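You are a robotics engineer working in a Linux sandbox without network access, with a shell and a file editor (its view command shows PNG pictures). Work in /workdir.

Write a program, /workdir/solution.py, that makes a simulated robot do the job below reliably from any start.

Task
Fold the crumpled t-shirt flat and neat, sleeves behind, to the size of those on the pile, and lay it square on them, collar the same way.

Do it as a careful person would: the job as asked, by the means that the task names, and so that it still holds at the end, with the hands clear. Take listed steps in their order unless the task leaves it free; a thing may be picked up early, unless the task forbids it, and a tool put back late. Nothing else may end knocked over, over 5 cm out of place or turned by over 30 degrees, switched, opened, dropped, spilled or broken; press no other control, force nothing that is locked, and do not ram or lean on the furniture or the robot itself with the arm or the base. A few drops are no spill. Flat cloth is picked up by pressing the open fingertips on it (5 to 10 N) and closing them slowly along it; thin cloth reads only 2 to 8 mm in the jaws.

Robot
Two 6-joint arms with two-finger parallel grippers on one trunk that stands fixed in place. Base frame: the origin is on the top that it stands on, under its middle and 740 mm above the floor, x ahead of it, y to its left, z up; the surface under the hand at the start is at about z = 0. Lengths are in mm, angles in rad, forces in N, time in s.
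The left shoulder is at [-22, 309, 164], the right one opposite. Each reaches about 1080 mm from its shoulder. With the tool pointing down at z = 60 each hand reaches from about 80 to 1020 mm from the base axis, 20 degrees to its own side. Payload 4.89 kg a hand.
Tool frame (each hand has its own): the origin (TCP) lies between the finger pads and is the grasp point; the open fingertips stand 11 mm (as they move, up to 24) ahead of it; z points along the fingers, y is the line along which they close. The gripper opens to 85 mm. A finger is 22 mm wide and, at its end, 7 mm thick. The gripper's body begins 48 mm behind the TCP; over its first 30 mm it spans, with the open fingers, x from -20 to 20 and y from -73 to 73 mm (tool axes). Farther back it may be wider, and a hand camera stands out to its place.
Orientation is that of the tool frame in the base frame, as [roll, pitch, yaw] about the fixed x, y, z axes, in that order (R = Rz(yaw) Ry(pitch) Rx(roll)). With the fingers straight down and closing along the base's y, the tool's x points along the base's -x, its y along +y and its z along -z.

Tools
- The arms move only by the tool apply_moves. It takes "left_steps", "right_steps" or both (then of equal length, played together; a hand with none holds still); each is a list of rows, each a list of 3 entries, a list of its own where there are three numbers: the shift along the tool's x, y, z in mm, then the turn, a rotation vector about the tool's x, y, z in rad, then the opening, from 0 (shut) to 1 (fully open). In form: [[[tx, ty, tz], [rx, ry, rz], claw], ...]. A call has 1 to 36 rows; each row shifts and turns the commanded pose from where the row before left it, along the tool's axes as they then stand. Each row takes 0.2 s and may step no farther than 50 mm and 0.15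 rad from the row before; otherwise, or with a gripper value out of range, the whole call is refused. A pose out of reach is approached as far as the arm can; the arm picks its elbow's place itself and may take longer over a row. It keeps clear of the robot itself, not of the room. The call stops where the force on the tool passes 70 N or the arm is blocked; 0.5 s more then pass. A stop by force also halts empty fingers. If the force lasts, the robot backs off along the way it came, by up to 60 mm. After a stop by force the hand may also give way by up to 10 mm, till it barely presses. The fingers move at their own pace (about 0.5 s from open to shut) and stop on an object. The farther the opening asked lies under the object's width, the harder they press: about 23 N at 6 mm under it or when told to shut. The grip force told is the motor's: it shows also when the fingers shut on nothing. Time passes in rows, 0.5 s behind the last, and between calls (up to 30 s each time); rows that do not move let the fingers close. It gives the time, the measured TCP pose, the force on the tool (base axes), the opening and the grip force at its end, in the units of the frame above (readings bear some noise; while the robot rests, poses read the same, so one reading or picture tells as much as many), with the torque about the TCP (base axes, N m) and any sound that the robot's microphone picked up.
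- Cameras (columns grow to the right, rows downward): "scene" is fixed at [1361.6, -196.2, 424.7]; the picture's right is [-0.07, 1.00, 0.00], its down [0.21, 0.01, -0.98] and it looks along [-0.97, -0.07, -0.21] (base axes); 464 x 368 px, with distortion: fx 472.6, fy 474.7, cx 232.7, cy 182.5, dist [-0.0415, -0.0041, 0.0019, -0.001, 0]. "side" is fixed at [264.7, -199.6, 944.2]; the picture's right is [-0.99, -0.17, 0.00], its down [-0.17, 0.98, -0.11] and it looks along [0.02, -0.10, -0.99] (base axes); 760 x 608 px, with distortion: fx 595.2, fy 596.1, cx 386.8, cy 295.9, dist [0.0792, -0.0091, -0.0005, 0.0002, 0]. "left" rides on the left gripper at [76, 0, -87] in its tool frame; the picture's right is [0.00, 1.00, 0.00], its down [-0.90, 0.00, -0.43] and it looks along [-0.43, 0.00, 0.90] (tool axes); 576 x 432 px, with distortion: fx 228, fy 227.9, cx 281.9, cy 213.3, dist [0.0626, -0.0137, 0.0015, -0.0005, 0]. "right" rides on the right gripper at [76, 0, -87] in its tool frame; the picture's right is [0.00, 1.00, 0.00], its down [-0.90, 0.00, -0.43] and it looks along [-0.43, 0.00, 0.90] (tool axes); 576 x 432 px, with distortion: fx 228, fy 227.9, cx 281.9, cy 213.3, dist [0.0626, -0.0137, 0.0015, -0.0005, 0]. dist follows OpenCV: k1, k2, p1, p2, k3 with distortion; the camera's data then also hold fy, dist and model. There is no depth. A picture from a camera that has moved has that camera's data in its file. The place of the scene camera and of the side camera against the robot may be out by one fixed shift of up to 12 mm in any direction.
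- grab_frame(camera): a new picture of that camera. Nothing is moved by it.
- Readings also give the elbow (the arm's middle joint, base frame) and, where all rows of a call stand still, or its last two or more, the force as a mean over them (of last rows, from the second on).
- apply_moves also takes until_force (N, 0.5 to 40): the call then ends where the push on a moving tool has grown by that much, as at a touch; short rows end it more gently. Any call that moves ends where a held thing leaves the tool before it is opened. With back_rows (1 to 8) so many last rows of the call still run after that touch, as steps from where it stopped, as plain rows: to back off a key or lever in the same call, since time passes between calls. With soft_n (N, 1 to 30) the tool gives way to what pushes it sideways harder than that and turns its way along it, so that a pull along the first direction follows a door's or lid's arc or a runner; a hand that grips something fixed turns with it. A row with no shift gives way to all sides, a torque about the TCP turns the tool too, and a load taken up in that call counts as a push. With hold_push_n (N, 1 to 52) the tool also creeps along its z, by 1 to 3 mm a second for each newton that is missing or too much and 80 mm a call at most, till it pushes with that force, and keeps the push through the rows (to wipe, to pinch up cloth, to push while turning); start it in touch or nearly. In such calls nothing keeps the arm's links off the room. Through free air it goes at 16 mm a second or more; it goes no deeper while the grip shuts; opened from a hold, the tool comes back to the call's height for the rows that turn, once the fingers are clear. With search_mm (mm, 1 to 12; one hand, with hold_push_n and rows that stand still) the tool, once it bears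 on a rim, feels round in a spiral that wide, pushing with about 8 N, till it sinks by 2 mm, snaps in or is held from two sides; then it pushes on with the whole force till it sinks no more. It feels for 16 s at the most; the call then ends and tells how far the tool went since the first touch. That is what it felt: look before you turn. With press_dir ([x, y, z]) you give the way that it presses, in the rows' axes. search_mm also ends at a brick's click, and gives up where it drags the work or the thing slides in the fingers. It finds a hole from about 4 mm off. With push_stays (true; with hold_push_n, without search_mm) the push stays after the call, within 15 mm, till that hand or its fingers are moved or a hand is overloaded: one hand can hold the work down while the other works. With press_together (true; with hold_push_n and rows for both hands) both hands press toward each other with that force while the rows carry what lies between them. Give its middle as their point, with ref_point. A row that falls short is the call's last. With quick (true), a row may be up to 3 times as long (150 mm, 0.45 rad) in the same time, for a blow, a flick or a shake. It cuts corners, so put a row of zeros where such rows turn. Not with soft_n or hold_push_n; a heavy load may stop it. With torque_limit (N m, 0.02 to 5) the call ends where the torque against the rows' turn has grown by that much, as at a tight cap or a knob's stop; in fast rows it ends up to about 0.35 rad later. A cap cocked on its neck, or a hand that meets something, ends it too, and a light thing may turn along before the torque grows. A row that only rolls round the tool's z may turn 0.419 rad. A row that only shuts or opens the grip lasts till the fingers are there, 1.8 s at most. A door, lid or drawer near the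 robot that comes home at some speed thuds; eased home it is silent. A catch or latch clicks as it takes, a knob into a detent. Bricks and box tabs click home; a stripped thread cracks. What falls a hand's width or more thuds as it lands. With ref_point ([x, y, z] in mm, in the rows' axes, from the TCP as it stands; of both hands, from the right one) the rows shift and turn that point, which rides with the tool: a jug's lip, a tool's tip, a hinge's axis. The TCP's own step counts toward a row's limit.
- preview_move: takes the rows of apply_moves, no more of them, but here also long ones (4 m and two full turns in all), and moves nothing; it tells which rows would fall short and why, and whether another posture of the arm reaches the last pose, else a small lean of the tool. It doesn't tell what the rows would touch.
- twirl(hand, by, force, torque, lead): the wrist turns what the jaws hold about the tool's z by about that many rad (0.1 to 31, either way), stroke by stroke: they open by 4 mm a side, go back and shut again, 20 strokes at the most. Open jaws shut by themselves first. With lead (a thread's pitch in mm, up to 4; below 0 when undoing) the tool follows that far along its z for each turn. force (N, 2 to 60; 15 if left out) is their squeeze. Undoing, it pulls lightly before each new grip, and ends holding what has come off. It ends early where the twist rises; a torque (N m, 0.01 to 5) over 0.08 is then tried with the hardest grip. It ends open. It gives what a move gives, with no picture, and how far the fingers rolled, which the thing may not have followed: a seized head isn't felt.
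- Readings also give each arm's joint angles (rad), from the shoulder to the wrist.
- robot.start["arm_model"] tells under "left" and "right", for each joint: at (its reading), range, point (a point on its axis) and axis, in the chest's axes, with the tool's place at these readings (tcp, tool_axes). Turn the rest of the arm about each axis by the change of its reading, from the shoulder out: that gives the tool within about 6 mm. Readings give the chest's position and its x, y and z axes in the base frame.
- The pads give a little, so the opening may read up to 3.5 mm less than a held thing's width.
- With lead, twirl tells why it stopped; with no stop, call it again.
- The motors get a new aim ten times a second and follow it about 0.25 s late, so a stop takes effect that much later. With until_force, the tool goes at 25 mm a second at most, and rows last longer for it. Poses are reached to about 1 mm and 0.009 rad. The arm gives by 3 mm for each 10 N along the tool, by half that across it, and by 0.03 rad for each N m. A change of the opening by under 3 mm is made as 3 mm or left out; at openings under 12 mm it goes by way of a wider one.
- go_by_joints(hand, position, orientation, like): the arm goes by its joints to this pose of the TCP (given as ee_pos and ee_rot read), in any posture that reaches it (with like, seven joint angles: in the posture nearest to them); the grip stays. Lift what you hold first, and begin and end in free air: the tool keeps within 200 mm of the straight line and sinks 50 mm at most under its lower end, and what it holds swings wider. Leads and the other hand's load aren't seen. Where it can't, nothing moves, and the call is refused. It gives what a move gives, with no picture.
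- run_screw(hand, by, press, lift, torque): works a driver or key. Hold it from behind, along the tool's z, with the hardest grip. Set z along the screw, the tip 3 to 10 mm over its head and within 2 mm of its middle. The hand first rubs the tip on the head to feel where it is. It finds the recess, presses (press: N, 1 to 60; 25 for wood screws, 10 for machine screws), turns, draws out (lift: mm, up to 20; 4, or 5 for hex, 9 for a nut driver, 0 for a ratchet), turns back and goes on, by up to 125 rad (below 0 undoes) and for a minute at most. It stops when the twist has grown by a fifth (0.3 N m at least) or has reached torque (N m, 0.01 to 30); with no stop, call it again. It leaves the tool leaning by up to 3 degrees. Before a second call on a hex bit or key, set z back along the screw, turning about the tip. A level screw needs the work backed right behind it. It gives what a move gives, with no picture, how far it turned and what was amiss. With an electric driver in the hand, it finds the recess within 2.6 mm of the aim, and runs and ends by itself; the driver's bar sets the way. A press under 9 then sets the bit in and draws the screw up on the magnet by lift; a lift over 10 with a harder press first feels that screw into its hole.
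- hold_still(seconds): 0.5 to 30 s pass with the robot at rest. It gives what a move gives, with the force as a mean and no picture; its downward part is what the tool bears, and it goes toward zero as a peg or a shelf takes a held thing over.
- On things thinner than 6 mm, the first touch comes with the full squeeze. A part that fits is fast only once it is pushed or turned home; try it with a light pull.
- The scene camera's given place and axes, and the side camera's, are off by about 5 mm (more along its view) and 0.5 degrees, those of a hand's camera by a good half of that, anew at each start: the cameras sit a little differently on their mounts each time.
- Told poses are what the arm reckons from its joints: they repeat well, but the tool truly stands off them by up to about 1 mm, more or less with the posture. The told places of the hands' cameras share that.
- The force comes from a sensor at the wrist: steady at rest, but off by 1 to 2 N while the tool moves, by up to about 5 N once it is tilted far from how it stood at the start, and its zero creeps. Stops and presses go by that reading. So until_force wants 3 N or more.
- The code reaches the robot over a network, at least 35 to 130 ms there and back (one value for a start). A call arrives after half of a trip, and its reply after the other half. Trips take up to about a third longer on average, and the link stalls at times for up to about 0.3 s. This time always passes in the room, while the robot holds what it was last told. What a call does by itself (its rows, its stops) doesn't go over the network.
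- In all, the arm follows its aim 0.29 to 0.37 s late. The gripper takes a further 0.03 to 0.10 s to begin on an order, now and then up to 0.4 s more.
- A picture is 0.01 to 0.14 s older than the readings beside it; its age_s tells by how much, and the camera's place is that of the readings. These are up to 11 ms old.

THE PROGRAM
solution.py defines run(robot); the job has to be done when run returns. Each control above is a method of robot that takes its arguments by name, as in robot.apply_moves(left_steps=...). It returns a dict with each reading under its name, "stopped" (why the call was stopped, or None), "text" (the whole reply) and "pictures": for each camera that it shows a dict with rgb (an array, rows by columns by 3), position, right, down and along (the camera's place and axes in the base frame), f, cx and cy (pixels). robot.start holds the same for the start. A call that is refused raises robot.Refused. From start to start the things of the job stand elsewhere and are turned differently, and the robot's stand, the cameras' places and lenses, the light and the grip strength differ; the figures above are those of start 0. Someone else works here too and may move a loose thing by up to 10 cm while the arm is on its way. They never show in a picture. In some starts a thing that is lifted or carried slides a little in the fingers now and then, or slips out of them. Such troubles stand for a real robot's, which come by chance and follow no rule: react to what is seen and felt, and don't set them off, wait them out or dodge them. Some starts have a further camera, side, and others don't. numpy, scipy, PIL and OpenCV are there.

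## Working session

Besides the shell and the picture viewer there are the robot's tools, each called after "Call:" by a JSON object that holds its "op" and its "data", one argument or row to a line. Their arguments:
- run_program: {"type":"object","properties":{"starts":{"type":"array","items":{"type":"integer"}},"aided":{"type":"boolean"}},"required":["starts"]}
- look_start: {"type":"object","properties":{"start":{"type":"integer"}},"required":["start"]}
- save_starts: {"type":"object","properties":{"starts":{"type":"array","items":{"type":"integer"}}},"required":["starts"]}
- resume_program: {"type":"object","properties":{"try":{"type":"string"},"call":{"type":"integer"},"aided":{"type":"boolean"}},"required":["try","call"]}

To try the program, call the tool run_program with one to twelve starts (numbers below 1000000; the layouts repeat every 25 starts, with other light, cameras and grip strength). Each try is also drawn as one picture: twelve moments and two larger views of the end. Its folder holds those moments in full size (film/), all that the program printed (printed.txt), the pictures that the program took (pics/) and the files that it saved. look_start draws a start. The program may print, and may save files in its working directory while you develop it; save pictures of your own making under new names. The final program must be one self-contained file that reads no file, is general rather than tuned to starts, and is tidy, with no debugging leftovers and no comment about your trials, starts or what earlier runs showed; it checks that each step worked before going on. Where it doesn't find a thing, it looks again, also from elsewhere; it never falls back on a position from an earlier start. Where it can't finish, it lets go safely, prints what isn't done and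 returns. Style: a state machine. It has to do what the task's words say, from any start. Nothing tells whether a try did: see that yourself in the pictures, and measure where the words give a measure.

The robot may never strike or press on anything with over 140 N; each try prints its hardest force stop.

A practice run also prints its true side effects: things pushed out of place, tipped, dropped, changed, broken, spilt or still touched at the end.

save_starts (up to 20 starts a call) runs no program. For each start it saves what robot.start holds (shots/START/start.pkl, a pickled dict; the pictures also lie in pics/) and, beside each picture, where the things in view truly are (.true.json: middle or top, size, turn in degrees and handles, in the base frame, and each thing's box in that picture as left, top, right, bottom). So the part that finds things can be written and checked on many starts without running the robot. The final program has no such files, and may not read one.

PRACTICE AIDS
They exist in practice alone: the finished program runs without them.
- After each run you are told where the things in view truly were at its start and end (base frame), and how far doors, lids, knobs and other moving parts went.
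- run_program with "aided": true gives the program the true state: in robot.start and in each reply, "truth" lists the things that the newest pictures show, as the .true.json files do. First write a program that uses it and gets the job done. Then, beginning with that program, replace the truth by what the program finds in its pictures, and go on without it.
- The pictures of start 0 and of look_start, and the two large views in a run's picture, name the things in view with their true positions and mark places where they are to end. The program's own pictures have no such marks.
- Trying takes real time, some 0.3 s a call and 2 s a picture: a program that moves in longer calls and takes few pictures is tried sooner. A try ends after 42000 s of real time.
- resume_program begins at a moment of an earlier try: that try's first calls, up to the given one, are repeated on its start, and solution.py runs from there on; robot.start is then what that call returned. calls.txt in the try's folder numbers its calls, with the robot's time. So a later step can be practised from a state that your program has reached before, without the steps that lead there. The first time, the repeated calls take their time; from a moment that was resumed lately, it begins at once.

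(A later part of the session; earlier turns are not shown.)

```bash
cd /workdir; ls; wc -l src/*.py tools/*.py; cat src/core.py
```

```text
pics
runs
shots
solution.py
src
start0
tools
view
    59 src/base0.py
   349 src/core.py
   298 src/core_old.py
    93 src/dev.py
    16 src/e1.py
    34 src/e2.py
    18 src/e3.py
   104 src/e4.py
    22 src/e5.py
    25 src/e6.py
    24 src/e7.py
    35 src/e8.py
    23 src/e9.py
   467 src/job.py
   444 src/job_P.py
   439 src/job_P2.py
   465 src/job_T.py
   253 src/see.py
    27 tools/geo.py
    41 tools/kin.py
    40 tools/lib.py
   115 tools/mock.py
    20 tools/mock2.py
    18 tools/sheet.py
    13 tools/show.py
    12 tools/t10.py
    10 tools/t11.py
    14 tools/t12.py
    23 tools/t13.py
     6 tools/t14.py
     6 tools/t15.py
     5 tools/t16.py
     8 tools/t7.py
     9 tools/t8.py
    20 tools/t9.py
    11 tools/vs.py
     8 tools/z.py
  3574 total
import math
from collections import namedtuple

import cv2
import numpy as np
from scipy.spatial.transform import Rotation

HANDS = ("left", "right")
QUARTER = math.pi / 2
UP = np.array([0.0, 0.0, 1.0])


# ---------------------------------------------------------------- geometry

def unit(v):
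    v = np.asarray(v, float)
    return v / max(np.linalg.norm(v), 1e-9)


def dist(a, b):
    return float(np.linalg.norm(np.asarray(a, float)[:2] - np.asarray(b, float)[:2]))


def heading(v):
    return math.atan2(v[1], v[0])


def direction(angle):
    return np.array([math.cos(angle), math.sin(angle)])


def wrap(angle, period=2 * math.pi):
    return (angle + period / 2) % period - period / 2


def tool_axes(pose):
    """A pose is x, y, z, yaw and the lean (x, y) of the fingers out of straight down."""
    lean = Rotation.from_rotvec([pose[5], -pose[4], 0.0])
    return (lean * Rotation.from_euler("z", pose[3])).as_matrix() @ np.diag([-1.0, 1.0, -1.0])


def pose_of(position, axes, near_yaw):
    z = axes[:, 2]
    lean = unit(z[:2]) * math.acos(np.clip(-z[2], -1, 1))
    upright = Rotation.from_rotvec([-lean[1], lean[0], 0.0]).as_matrix() @ axes
    yaw = near_yaw + wrap(heading(-upright[:, 0]) - near_yaw)
    return np.r_[position, yaw, lean]


def clearance(limbs, others):
    """The smallest gap between two sets of capsules."""
    (a, ra), (b, rb) = ((np.concatenate([np.linspace(p, q, 9) for p, q, _ in group]),
                         np.repeat([radius for _, _, radius in group], 9)) for group in (limbs, others))
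    return float((np.linalg.norm(a[:, None] - b, axis=2) - ra[:, None] - rb).min())


# ---------------------------------------------------------------- the robot

class Stopped(Exception):
    """A move ended early: the cloth slipped out, or an arm met something."""


class Arm:
    """The build of one arm, its readings, and the pose and opening that it was last told."""
    UPPER, FORE, LINK, OFFSET, WRIST = 425.0, 392.0, 100.0, 133.0, 242.0
    NEAREST, SPAN, BACK = 280.0, 790.0, -160.0
    LEANS = np.array([(x, y) for x in range(-36, 37) for y in range(-36, 37) if math.hypot(x, y) <= 36]) * 0.04

    def __init__(self, name, start):
        self.name = name
        self.base = np.array(start["arm_model"][name]["point"][0]) + start["chest position"]
        self.side = np.sign(self.base[1])
        self.opening, self.holding = 1.0, False
        self.read(start)
        self.pose = pose_of(self.position, self.turn, 0.0)

    def read(self, reply):
        self.position = np.array(reply[self.name + "_ee_pos"], float)
        self.turn = Rotation.from_euler("xyz", reply[self.name + "_ee_rot"]).as_matrix()
        self.force = np.array(reply[self.name + "_contact_force"], float)
        self.width = reply[self.name + "_width"]

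    def plane(self, wrist):
        """The heading of the arm's plane, and how far along it a wrist place lies."""
        x, y = wrist[..., 0] - self.base[0], wrist[..., 1] - self.base[1]
        radius = np.maximum(np.hypot(x, y), self.OFFSET + 1)
        return np.arctan2(y, x) + self.side * np.arcsin(self.OFFSET / radius), np.sqrt(radius ** 2 - self.OFFSET ** 2)

    def rise(self, far, high):
        """The upper arm's slope that brings the forearm's end so far out and up."""
        span = np.hypot(far, high)
        bend = (self.UPPER ** 2 + span ** 2 - self.FORE ** 2) / (2 * self.UPPER * span)
        return np.arctan2(high, far) + np.arccos(np.clip(bend, -1, 1))

    def limbs(self, pose=None):
        """The arm as capsules (end, end, radius), as it stands or at a pose."""
        tcp, (x, y, z) = (self.position, self.turn.T) if pose is None else (pose[:3], tool_axes(pose).T)
        base, wrist = self.base, tcp - self.WRIST * z
        ahead = np.r_[direction(self.plane(wrist)[0]), 0]
        out = self.side * np.cross(ahead, UP)
        link = self.side * unit(np.cross(out, z))
        knee = wrist - self.OFFSET * out - self.LINK * link
        rise = self.rise((knee - base) @ ahead, knee[2] - base[2])
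        elbow = base + self.UPPER * (math.cos(rise) * ahead + math.sin(rise) * UP)
        return [(base * [1, 1, 0], base + 20 * UP, 78), (base, base + 163 * out, 68),
                (base + 138 * out, elbow + 138 * out, 60), (elbow + 163 * out, elbow + 7 * out, 68),
                (elbow + 7 * out, knee + 7 * out, 50), (knee - 13 * out, knee + self.OFFSET * out, 52),
                (wrist - 120 * link, wrist, 52), (wrist - 25 * z, tcp - 90 * z, 52),
                (tcp - 90 * z + 76 * x, tcp - 90 * z, 30), (tcp - 60 * z - 45 * y, tcp - 60 * z + 45 * y, 32),
                (tcp - 60 * z, tcp + 10 * z, 15 + self.width / 2)]

    def reaches(self, place, leans, slack=0.0):
        """For each lean of the tool, whether the arm gets to the place clear of its own base."""
        angle = np.maximum(np.linalg.norm(leans, axis=-1), 1e-6)
        z = np.stack([leans[..., 0] * np.sin(angle) / angle, leans[..., 1] * np.sin(angle) / angle, -np.cos(angle)], -1)
        wrist = np.asarray(place, float) - self.WRIST * z
        plane, far = self.plane(wrist)
        ahead = z[..., 0] * np.cos(plane) + z[..., 1] * np.sin(plane)
        outward = np.arctan2(ahead, -z[..., 2])
        knee = far - self.LINK * np.cos(outward), wrist[..., 2] - self.base[2] - self.LINK * np.sin(outward)
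        elbow = self.base[0] + self.UPPER * np.cos(self.rise(*knee)) * np.cos(plane) + np.minimum(163 * self.side * np.sin(plane), -25)
        nearest = self.NEAREST - np.interp(place[2], [300, 600], [0, 90])
        return ((np.hypot(far, self.OFFSET) > nearest - slack) & (np.hypot(*knee) < self.SPAN + slack)
                & (elbow > self.BACK - slack) & (np.hypot(ahead, z[..., 2]) > 0.45))

    def lean_for(self, place, along=None, prefer=(0.0, 0.0), slack=0.0):
        """The lean nearest to the preferred one, best along a given line, that reaches a place."""
        prefer = np.asarray(prefer, float)
        if self.reaches(place, prefer, slack):
            return prefer
        leans = self.LEANS[self.reaches(place, self.LEANS, slack)]
        if not len(leans):
            return unit(np.asarray(place[:2]) - self.base[:2]) * 1.2
        cost = np.linalg.norm(leans - prefer, axis=1)
        if along is not None:
            cost += 2.5 * np.abs((leans - prefer) @ [-along[1], along[0]])
        return leans[np.argmin(cost)]

    def at(self, place, yaw=None, along=None, prefer=(0.0, 0.0)):
        return np.r_[place, self.pose[3] if yaw is None else yaw, self.lean_for(place, along, prefer)]

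    def can_roll(self, pose):
        return abs(self.plane(pose[:3] - self.WRIST * tool_axes(pose)[:, 2])[0] - pose[3]) < 2.85

    def way(self, begin, end, count):
        """Evenly spaced poses from one to another, leaning where the straight way is out of reach."""
        poses = np.linspace(begin, end, count + 1)
        knots = np.linspace(begin, end, 7)
        if not all(self.reaches(knot[:3], knot[4:], 15.0) for knot in knots[1:-1]):
            for knot in knots[1:-1]:
                knot[4:] = self.lean_for(knot[:3], prefer=knot[4:], slack=5.0)
            for axis in (4, 5):
                poses[:, axis] = np.interp(np.linspace(0, 6, count + 1), range(7), knots[:, axis])
        return poses


class Rig:
    """Both arms: straight moves, the fingers and the hands' cameras."""

    def __init__(self, robot):
        self.robot = robot
        self.arm = {hand: Arm(hand, robot.start) for hand in HANDS}

    def __getitem__(self, hand):
        return self.arm[hand]

    def play(self, rows, **options):
        """Runs one call; returns why it failed, if it did."""
        holders = [arm for arm in self.arm.values() if arm.holding and arm.opening == 0]
        reply = self.robot.apply_moves(**{hand + "_steps": r for hand, r in rows.items()}, **options)
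        for arm in self.arm.values():
            arm.read(reply)
            arm.holding = arm.opening == 0 and arm.width > 1.15
        return reply["stopped"] or (None if all(arm.holding for arm in holders) else "the cloth slipped out")

    def resync(self, hands, always=False):
        for hand in hands:
            arm = self.arm[hand]
            if Rotation.from_matrix(arm.turn.T @ tool_axes(arm.pose)).magnitude() > 0.06:
                arm.pose = pose_of(arm.position, arm.turn, arm.pose[3])
            elif always or np.linalg.norm(arm.position - arm.pose[:3]) > 9:
                arm.pose = np.r_[arm.position, arm.pose[3:]]

    def tracks(self, paths, paces):
        """The poses of each row, the hands keeping step from one pose of their paths to the next."""
        track = {hand: [self.arm[hand].pose] for hand in paths}
        most = 0.27 if max(paces) > 50 else 0.12
        for k, pace in enumerate(paces):
            ends = {hand: np.asarray(path[min(k, len(path) - 1)], float) for hand, path in paths.items()}
            least = max(np.linalg.norm((end - track[hand][-1])[:3]) / pace for hand, end in ends.items())
            for count in range(max(math.ceil(least), 1), 99):
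                legs = {hand: self.arm[hand].way(track[hand][-1], end, count) for hand, end in ends.items()}
                steps = np.concatenate([np.diff(leg, axis=0) for leg in legs.values()])
                if np.hypot(steps[:, 3], np.linalg.norm(steps[:, 4:], axis=1)).max() < most:
                    break
            for hand, leg in legs.items():
                track[hand] += list(leg[1:])
        return track

    def room(self, paths):
        """The least gap between the two arms on their way through these poses."""
        track = self.tracks(paths, [60.0] * max(len(path) for path in paths.values()))
        count = len(next(iter(track.values())))
        limbs = [[arm.limbs(pose) for pose in track[hand][1:]] if hand in track else [arm.limbs()] * (count - 1)
                 for hand, arm in self.arm.items()]
        return min(map(clearance, *limbs))

    def move(self, paths, pace=48.0, opening=None, **options):
        """Moves the hands together through their poses, at so many mm a row."""
        paces = np.broadcast_to(pace, max(len(path) for path in paths.values()))
        track, rows = self.tracks(paths, paces), {}
        for hand, poses in track.items():
            if opening is not None:
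                self.arm[hand].opening = opening
            axes = [tool_axes(pose) for pose in poses]
            rows[hand] = [[(axes[i].T @ (poses[i + 1] - poses[i])[:3]).tolist(),
                           Rotation.from_matrix(axes[i].T @ axes[i + 1]).as_rotvec().tolist(), self.arm[hand].opening]
                          for i in range(len(poses) - 1)]
        if max(paces) > 50:
            options["quick"] = True
        for first in range(0, len(next(iter(rows.values()))), 36):
            stopped = self.play({hand: r[first:first + 36] for hand, r in rows.items()}, **options)
            for hand in paths:
                arm, poses = self.arm[hand], track[hand][first:first + 37]
                arm.pose = min(poses, key=lambda p: np.linalg.norm(p[:3] - arm.position)) if stopped else poses[-1]
            self.resync(paths, always=bool(stopped))
            if stopped:
                raise Stopped(stopped)

    def fingers(self, hands, openings, **options):
        for hand in hands:
            self.arm[hand].opening = openings[-1]
        rows = [[[0.3 * (-1) ** k * (k < len(openings) - 1), 0, 0], [0, 0, 0], float(opening)] for k, opening in enumerate(openings)]
        self.play({hand: rows for hand in hands}, **options)
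        self.resync(hands, always=bool(options))

    def picture(self, camera):
        return View(self.robot.grab_frame(camera=camera)["pictures"][camera], camera, self.arm)


# ---------------------------------------------------------------- pictures

class View:
    """One picture of a hand's camera, with what of it is hidden by the robot."""

    def __init__(self, picture, camera, arms):
        self.rgb = np.asarray(picture["rgb"])
        self.place = np.array(picture["position"], float)
        self.axes = np.array([picture[k] for k in ("right", "down", "along")], float)
        self.focal = np.array([picture["f"], picture.get("fy", picture["f"])], float)
        self.centre = np.array([picture["cx"], picture["cy"]], float)
        self.lens = list(picture.get("dist", [0.0] * 5))
        self.clear = np.ones(self.rgb.shape[:2], np.uint8)
        for hand, arm in arms.items():
            self.hide(arm.limbs()[:5] if hand == camera else arm.limbs())
        tips = arms[camera].position + 27 * arms[camera].turn[:, 2] + 14 * arms[camera].turn[:, 0]
        self.clear[int(self.project(tips)[1]):] = 0

    def hide(self, limbs):
        circle = np.array([direction(a) for a in np.linspace(0, 2 * math.pi, 12, endpoint=False)])
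        for a, b, radius in limbs:
            for ball in np.linspace(a, b, int(np.linalg.norm(b - a) / 25) + 2):
                ray = ball - self.place
                far = np.linalg.norm(ray)
                if far < 1.1 * radius:
                    continue
                side = unit(np.cross(ray, self.axes[0] + 0.01))
                ring = ball + circle @ [side, np.cross(unit(ray), side)] * radius / math.sqrt(1 - (radius / far) ** 2)
                u, v, ok = self.project(ring)
                if ok.sum() >= 3:
                    cv2.fillConvexPoly(self.clear, cv2.convexHull(np.c_[u, v][ok].astype(np.int32)), 0)

    def project(self, points):
        local = (np.asarray(points, np.float32) - self.place.astype(np.float32)) @ self.axes.T.astype(np.float32)
        depth = np.maximum(local[..., 2], 1.0)
        x, y = local[..., 0] / depth, local[..., 1] / depth
        r2 = np.minimum(x * x + y * y, 4.0)
        k1, k2, p1, p2, k3 = self.lens
        gain = 1 + r2 * (k1 + r2 * (k2 + r2 * k3))
        u = (x * gain + 2 * p1 * x * y + p2 * (r2 + 2 * x * x)) * float(self.focal[0]) + float(self.centre[0])
        v = (y * gain + 2 * p2 * x * y + p1 * (r2 + 2 * y * y)) * float(self.focal[1]) + float(self.centre[1])
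        return u, v, (local[..., 2] > 1) & (x * x + y * y < 36)


class Plan:
    """Pictures laid together as seen from straight above, at one height; colours are relative to the table's."""
    LOW, HIGH, CELL = np.array([-100.0, -1020.0]), (800.0, 620.0), 2.0

    def __init__(self, views, z=4.0):
        xs, ys = (np.arange(a, b, self.CELL, dtype=np.float32) for a, b in zip(self.LOW, self.HIGH))
        grid = np.stack(np.broadcast_arrays(xs[:, None], ys[None, :], np.float32(z)), -1)
        self.xy = grid[..., :2]
        best = np.zeros(grid.shape[:2], np.float32)
        self.colour = np.zeros(grid.shape, np.float32)
        for view in views:
            u, v, ok = view.project(grid)
            u, v = np.where(ok, u, -9).astype(np.float32), v.astype(np.float32)
            seen = cv2.remap(view.clear, u, v, cv2.INTER_NEAREST) > 0
            seen &= (u > 2) & (v > 2) & (u < view.rgb.shape[1] - 3) & (v < view.rgb.shape[0] - 3)
            if seen.sum() < 500:
                continue
            colour = cv2.remap(cv2.GaussianBlur(view.rgb.astype(np.float32), (0, 0), 0.6) + 6, u, v, cv2.INTER_LINEAR)
            samples = colour[seen][::7]
            colour /= np.median(samples[samples.sum(1) >= np.percentile(samples.sum(1), 75)], axis=0)
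            ray = grid - view.place.astype(np.float32)
            worth = seen * np.abs(ray[..., 2]) * 1e6 / np.einsum("ijk,ijk->ij", ray, ray) ** 1.5
            better = worth > best
            best[better], self.colour[better] = worth[better], colour[better]
        self.seen = best > 0
        self.tint = np.log((self.colour[..., 2] + 1e-3) / (self.colour[..., 0] + 1e-3))
        self.blue = cv2.morphologyEx((self.tint > 0.5).astype(np.uint8), cv2.MORPH_OPEN, disc(1))

    def places(self, pixels):
        return self.LOW + np.asarray(pixels, float).reshape(-1, 2)[:, ::-1] * self.CELL

    def pixels(self, places):
        return np.round((np.asarray(places, float).reshape(-1, 2) - self.LOW)[:, ::-1] / self.CELL).astype(np.int32)

    def sample(self, image, places):
        columns, rows = np.clip(self.pixels(places), 0, np.array(image.shape[1::-1]) - 1).T
        return image[rows, columns]

    def front_edge(self):
        """How far ahead the table ends: where the share of table-coloured ground falls most."""
        table = self.seen & (np.abs(self.tint) < 0.17) & (self.colour[..., 1] > 0.62)
        share = table.sum(1) / np.maximum((self.seen & (self.blue == 0)).sum(1), 100)
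        fall = np.convolve(share, [-1] * 4 + [1] * 4, "same") * (self.xy[:, 0, 0] > 300)
        return float(self.xy[np.argmax(fall), 0, 0] - self.CELL / 2)


def disc(radius):
    return cv2.getStructuringElement(cv2.MORPH_ELLIPSE, (2 * radius + 1, 2 * radius + 1))


def signed_distance(inside):
    """The distance to a mask's border in cells, below zero within it."""
    within, without = (cv2.distanceTransform(m.astype(np.uint8), cv2.DIST_L2, 5) for m in (inside > 0, inside == 0))
    return np.where(inside > 0, 0.5 - within, without - 0.5).astype(np.float32)


def patches(mask, least):
    """The mask's connected parts with their holes filled, the largest first."""
    contours = cv2.findContours(mask.astype(np.uint8), cv2.RETR_EXTERNAL, cv2.CHAIN_APPROX_NONE)[0]
    contours = sorted((c for c in contours if cv2.contourArea(c) * Plan.CELL ** 2 > least), key=cv2.contourArea)
    return [cv2.fillPoly(np.zeros(mask.shape, np.uint8), [c], 1) for c in contours[::-1]]


def rim(mask):
    return max(cv2.findContours(mask, cv2.RETR_EXTERNAL, cv2.CHAIN_APPROX_NONE)[0], key=len)[:, 0]
```

```bash
cd /workdir; cat src/see.py
```

```text
class Outline:
    """A t-shirt's outline, flat or folded down to a size: u across from the middle, v down from the collar's tips."""
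    LENGTH, HALF = 660.0, 236.0
    SIDE = np.array([(0, 17), (45, 12), (78, 0), (93, 18), (206, 68), (365, 185), (277, 307), (HALF, 283), (HALF, LENGTH)])
    CELL, LOW = 4.0, np.array([-1000.0, -700.0])
    AROUND = np.stack(np.meshgrid(*[[0, -1, 1]] * 3), -1).reshape(-1, 3) * [1 / 280, 1, 1]

    def __init__(self, width=None, length=LENGTH):
        side = self.SIDE if width is None else np.r_[self.SIDE[:4], [(width / 2, self.top(width / 2)), (width / 2, length)]]
        self.corners = np.r_[side, side[:0:-1] * [-1, 1]]
        inside = np.zeros((2000, 2000), np.uint8)
        cv2.fillPoly(inside, [np.round(self.corners - self.LOW).astype(np.int32)], 1)
        self.field = np.ascontiguousarray(signed_distance(inside)[::int(self.CELL), ::int(self.CELL)])

    def outside(self, u, v):
        """How far points lie outside the outline; below zero within it."""
        column, row = (((np.atleast_2d(w) - low) / self.CELL).astype(np.float32) for w, low in zip((u, v), self.LOW))
        return cv2.remap(self.field, column, row, cv2.INTER_LINEAR, borderMode=cv2.BORDER_REPLICATE)

    @classmethod
    def top(cls, u):
        return float(np.interp(abs(u), cls.SIDE[:6, 0], cls.SIDE[:6, 1]))

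    @staticmethod
    def material(poses, spots):
        """The (u, v) of spots; a pose is the shirt's turn and the (u, v) of the spots' origin."""
        turn, u, v = (np.reshape(poses, (-1, 3))[:, k, None].astype(np.float32) for k in range(3))
        a, b = np.asarray(spots, np.float32).reshape(-1, 2).T
        return u + b * np.cos(turn) + a * np.sin(turn), v + b * np.sin(turn) - a * np.cos(turn)

    @staticmethod
    def spots(pose, points):
        du, dv = (np.reshape(points, (-1, 2)) - pose[1:]).T
        return np.c_[du * math.sin(pose[0]) - dv * math.cos(pose[0]), du * math.cos(pose[0]) + dv * math.sin(pose[0])]

    def settle(self, pose, spots, weights, stiffness=0.0, steps=(8, 6, 4, 3, 2, 1, 1)):
        """The pose near a given one that best lays the outline on spots of a border."""
        first = pose
        for step in steps:
            tries = pose + self.AROUND * step
            costs = np.minimum(np.abs(self.outside(*self.material(tries, spots))), 10 + 2 * step) @ weights
            pose = tries[np.argmin(costs / weights.sum() + stiffness * np.abs(tries - first) @ [280, 1, 1])]
        return pose


class Frame:
    """Axes on the table: a along a line, b to its right."""

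    def __init__(self, origin, along):
        self.origin, self.along = np.asarray(origin, float), unit(along)
        self.across = self.along[::-1] * [1, -1]

    def local(self, places):
        return (np.reshape(places, (-1, 2)) - self.origin) @ np.array([self.along, self.across]).T

    def world(self, spots):
        return self.origin + np.reshape(spots, (-1, 2)) @ np.array([self.along, self.across])


class Sight:
    """What one look shows of the loose shirt: where it lies, and where the table is bare."""

    def __init__(self, plan, cloth, known):
        self.plan, self.cloth = plan, cloth
        self.bare = known & (1 - cloth)
        self.gap = signed_distance(cloth) * plan.CELL
        self.middle = plan.xy[cloth > 0].mean(0)
        self.rim = plan.places(rim(cloth))
        self.border = self.rim[plan.sample(cv2.erode(known | cloth, disc(3)), self.rim) > 0]
        self.area = float(cloth.sum()) * plan.CELL ** 2

    def depth(self, places):
        return -self.plan.sample(self.gap, places)

    def inward(self, place, depth):
        """The nearest place that lies so deep within the cloth, and the way in."""
        deep = self.plan.xy[self.gap <= -min(depth, -self.gap.min())]
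        grip = deep[np.argmin(np.linalg.norm(deep - place, axis=1))].astype(float)
        cloth = self.plan.xy[self.cloth > 0]
        return grip, heading(cloth[np.linalg.norm(cloth - grip, axis=1) < 90].mean(0) - place)

    def end(self, frame):
        """The middle of the far end of a strip that runs along some axes."""
        a, b = frame.local(self.rim).T
        last = np.median(a[(a > a.max() - 55) & (np.abs(b - np.median(b[a > a.max() - 55])) < 90)])
        sides = b[(a > last - 90) & (a < last - 20)]
        return frame.world([last, np.percentile(sides, [25, 75]).mean()])[0]

    def print_area(self, corners):
        """How much print shows on the cloth within some corners."""
        zone = cv2.fillConvexPoly(np.zeros_like(self.cloth), self.plan.pixels(corners), 1) > 0
        return float((zone & (self.gap < -8) & (self.plan.tint < 0.5) & self.plan.seen).sum()) * self.plan.CELL ** 2


FLAT = Outline()
Grip = namedtuple("Grip", "point place half cost")


class Lay:
    """The outline fitted to a shirt that lies folded over once, along the line that it was held by."""
    MIRROR = np.array([[1, 1], [1, -1]])

    def __init__(self, sight, held, points=None):
        """held are the places where the hands let go, points the (u, v) that they held, if known."""
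        self.sight, self.points = sight, None if points is None else np.abs(points)
        self.crease = self.find_crease(held)
        sparse = np.zeros(sight.cloth.shape, bool)
        sparse[::18, ::18] = True
        groups = [sight.border[::max(1, len(sight.border) // 130)], sight.plan.xy[sparse & (sight.gap < -12)],
                  sight.plan.xy[sparse & (sight.bare > 0) & (sight.gap > 12) & (sight.gap < 170)]]
        groups = [spots[spots[:, 1] > 18] for spots in map(self.crease.local, groups)]
        self.kind = np.concatenate([np.full(len(spots), k) for k, spots in enumerate(groups)])
        self.spots = np.concatenate(groups)
        self.held = self.crease.local(held) * [1, 0]
        nearest = np.linalg.norm(self.spots[:, None] - self.held, axis=2).min(1)
        weights = np.interp(nearest, [100, 220], [0.3, 1.0]) * np.array([1.0, 0.5, 0.5])[self.kind]
        self.weights = (weights / max(weights[self.kind == 0].sum(), 1)).astype(np.float32)
        self.halves, self.misfit = self.search() if len(groups[0]) > 20 else (np.zeros((2, 3)), 9.0)

    def find_crease(self, held):
        crease = Frame(np.mean(held, axis=0), np.subtract(*held))
        for band in (70, 25, 10):
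            a, b = crease.local(self.sight.border).T
            on = (np.abs(a) < dist(*held) / 2 - 50) & (np.abs(b) < band)
            if on.sum() > 30:
                slope, offset = np.polyfit(a[on], b[on], 1)
                crease = Frame(crease.origin + offset * crease.across, crease.along + slope * crease.across)
        return crease

    def misfits(self, halves, cap, step=1):
        """How badly each pair of poses, for the half as it lies and the half folded over, explains the sight."""
        spots, kind = self.spots[::step], self.kind[::step]
        out = np.minimum(*(FLAT.outside(*FLAT.material(halves[:, k], spots * self.MIRROR[k])) for k in (0, 1)))
        wrong = np.maximum(out * (kind != 2), -out * (kind != 1))
        u, v = FLAT.material(halves.mean(1), self.held)
        off = FLAT.outside(u, v) if self.points is None else np.hypot(u - self.points[:, 0], v - self.points[:, 1]) - 15
        loose = np.clip(off - 30, 0, 100).sum(1)
        apart = np.abs(halves[:, 0] - halves[:, 1]) @ [280, 1, 1]
        return np.minimum(wrong, cap) @ self.weights[::step] * step / cap + loose / 400 + apart / 1000

    def search(self):
        grid = np.meshgrid(np.radians(np.arange(-180, 180, 6)), np.arange(0, 250, 25), np.arange(50, 660, 25))
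        halves = np.stack(grid, -1).reshape(-1, 1, 3).repeat(2, axis=1)
        halves = halves[np.argsort(self.misfits(halves, 45, 2))]
        moves = np.concatenate([Outline.AROUND[:, None] * np.array(which)[:, None] for which in ((1, 1), (1, 0), (0, 1))])
        for step, cap, keep in ((14, 40, 120), (12, 35, 100), (10, 30, 70), (8, 30, 50), (8, 25, 30), (6, 25, 20),
                                (6, 25, 12), (4, 25, 8), (4, 25, 5), (3, 25, 3), (2, 25, 2), (2, 25, 1), (1, 25, 1)):
            tries = halves[:keep, None] + moves * step
            costs = self.misfits(tries.reshape(-1, 2, 3), cap).reshape(len(tries), -1)
            halves = tries[range(len(tries)), costs.argmin(1)][np.argsort(costs.min(1))]
        return halves[0], float(costs.min())

    def half_of(self, point):
        return int(sum(FLAT.spots(pose, point)[0, 1] for pose in self.halves) < 0)

    def place(self, point):
        half = self.half_of(point)
        return self.crease.world(FLAT.spots(self.halves[half], point) * self.MIRROR[half])[0]

    def locate(self, point):
        """Where a point near the shirt's rim lies by the border round it, and how much of that border bears it out."""
        half = self.half_of(point)
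        pose = self.halves[half]
        spots = self.crease.local(self.sight.border)
        spots = spots[spots[:, 1] > 18] * self.MIRROR[half]
        weights = np.exp(-np.sum((spots - FLAT.spots(pose, point)) ** 2, axis=1) / 130 ** 2) + 1e-6
        centre = FLAT.spots(pose, point)[0]
        pose = FLAT.settle(np.r_[pose[0], point], spots - centre, weights, 0.06)
        support = (np.abs(FLAT.outside(*FLAT.material(pose, spots - centre))[0]) < 7) @ weights * Plan.CELL / 230
        return self.crease.world((FLAT.spots(pose, point) + centre) * self.MIRROR[half])[0], support

    def grip(self, point):
        """A pinch at a point of the shirt, if nothing but that part of it would be caught."""
        place, support = self.locate(point)
        a, b = self.crease.local(place)[0]
        other = 1 - self.half_of(point)
        clear = FLAT.outside(*FLAT.material(self.halves[other], [a, b] * self.MIRROR[other]))[0, 0]
        if b < 40 or clear < (-6 if point[1] < 200 else 14) or support < 0.35 or self.sight.depth(place)[0] < 4:
            return None
        return Grip(point, place, 1 - other, 60 * max(0.0, 0.7 - support) + 0.7 * max(0.0, 16 - clear))

    def end_grips(self):
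        """Pinches at the two ends of the crease, where the hands let go."""
        points = np.array(FLAT.material(self.halves.mean(0), self.held))[:, 0].T
        return [Grip(point, self.sight.inward(place, 12)[0], self.half_of(point), 90.0)
                for point, place in zip(points, self.crease.world(self.held))]

    def downward(self, half):
        """The heading from the collar to the hem, on one half."""
        return heading(np.subtract(*self.crease.world(FLAT.spots(self.halves[half], [(0, 1), (0, 0)]) * self.MIRROR[half])))

    def crease_at(self, v):
        """How far from the shirt's middle the crease runs, at a height; the larger half counts."""
        turn, u, at = self.halves[int(self.halves[0, 1] > 0)]
        return abs(u - (v - at) * math.tan(turn))

    def lies_lengthwise(self):
        """Whether the crease runs down one side of the shirt, with the collar to the left."""
        return self.misfit < 0.35 and abs(wrap(self.halves[:, 0].mean())) < 0.25 and abs(self.halves[:, 1].mean()) > 80

    def far_side(self):
        return 1 if self.halves[:, 1].mean() < 0 else -1

    def face_up(self):
        side = self.far_side()
        return self.sight.print_area([self.place((side * u, v)) for u, v in ((-20, 120), (170, 120), (170, 300), (-20, 300))]) > 120


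class Packet:
    """A folded shirt's silhouette: its size, and axes with a from the collar's tips to the far end."""

    def __init__(self, sight, collar=None):
        middle, sides, angle = cv2.minAreaRect(sight.rim.astype(np.float32))
        along = direction(math.radians(angle) + (0 if sides[0] > sides[1] else QUARTER))
        ways = (along, -along) if collar is None else [along * -np.sign(along @ collar)]
        self.misfit, self.frame, self.width, self.length = min((self.fit(sight, middle, way) for way in ways), key=lambda f: f[0])
        self.border = self.frame.local(sight.border)
        a, b = self.border.T
        self.bulge = float(max(np.abs(b).max() - self.width / 2, a.max() - self.length, -a.min()))

    def side(self, at, way):
        """How far across one side runs, so far from the collar."""
        a, b = self.border.T
        return float(np.median(b[(way * b > self.width / 4) & (np.abs(a - at) < 16)]))

    def shoulder(self, way, inset):
        """The spot on the shoulder's edge that lies so far in from one side."""
        a, b = self.border.T * np.array([[1], [way]])
        across = np.median(b[(b > 0) & (a > 50) & (a < 100)]) - inset
        top = a < 100
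        nearest = np.argsort(np.abs(b[top] - across))[:7]
        return np.array([np.median(a[top][nearest]), way * across])

    @staticmethod
    def fit(sight, middle, way):
        frame = Frame(middle, way)
        for _ in range(2):
            a, b = frame.local(sight.border).T
            lines = [np.polyfit(a[on], b[on], 1) for on in
                     ((side * b > 0.3 * np.ptp(b)) & (a > a.min() + 70) & (a < a.max() - 25) for side in (1, -1))]
            slope, offset = np.mean(lines, axis=0)
            frame = Frame(frame.origin + offset * frame.across, frame.along + slope * frame.across)
        width = float(lines[0][1] - lines[1][1])
        a, b = frame.local(sight.border).T
        top = a < a.min() + 70
        top &= np.abs(b) < width / 2 - 15
        shoulders = np.median(a[top] - [Outline.top(u) for u in b[top]])
        length = float(np.median(a[(a > a.max() - 50) & (np.abs(b) < width / 2 - 25)]) - shoulders)
        frame = Frame(frame.origin + shoulders * frame.along, frame.along)
        a, b = frame.local(sight.border).T
        return float(np.abs(Outline(width, length).outside(b, a)).mean()), frame, width, length
```

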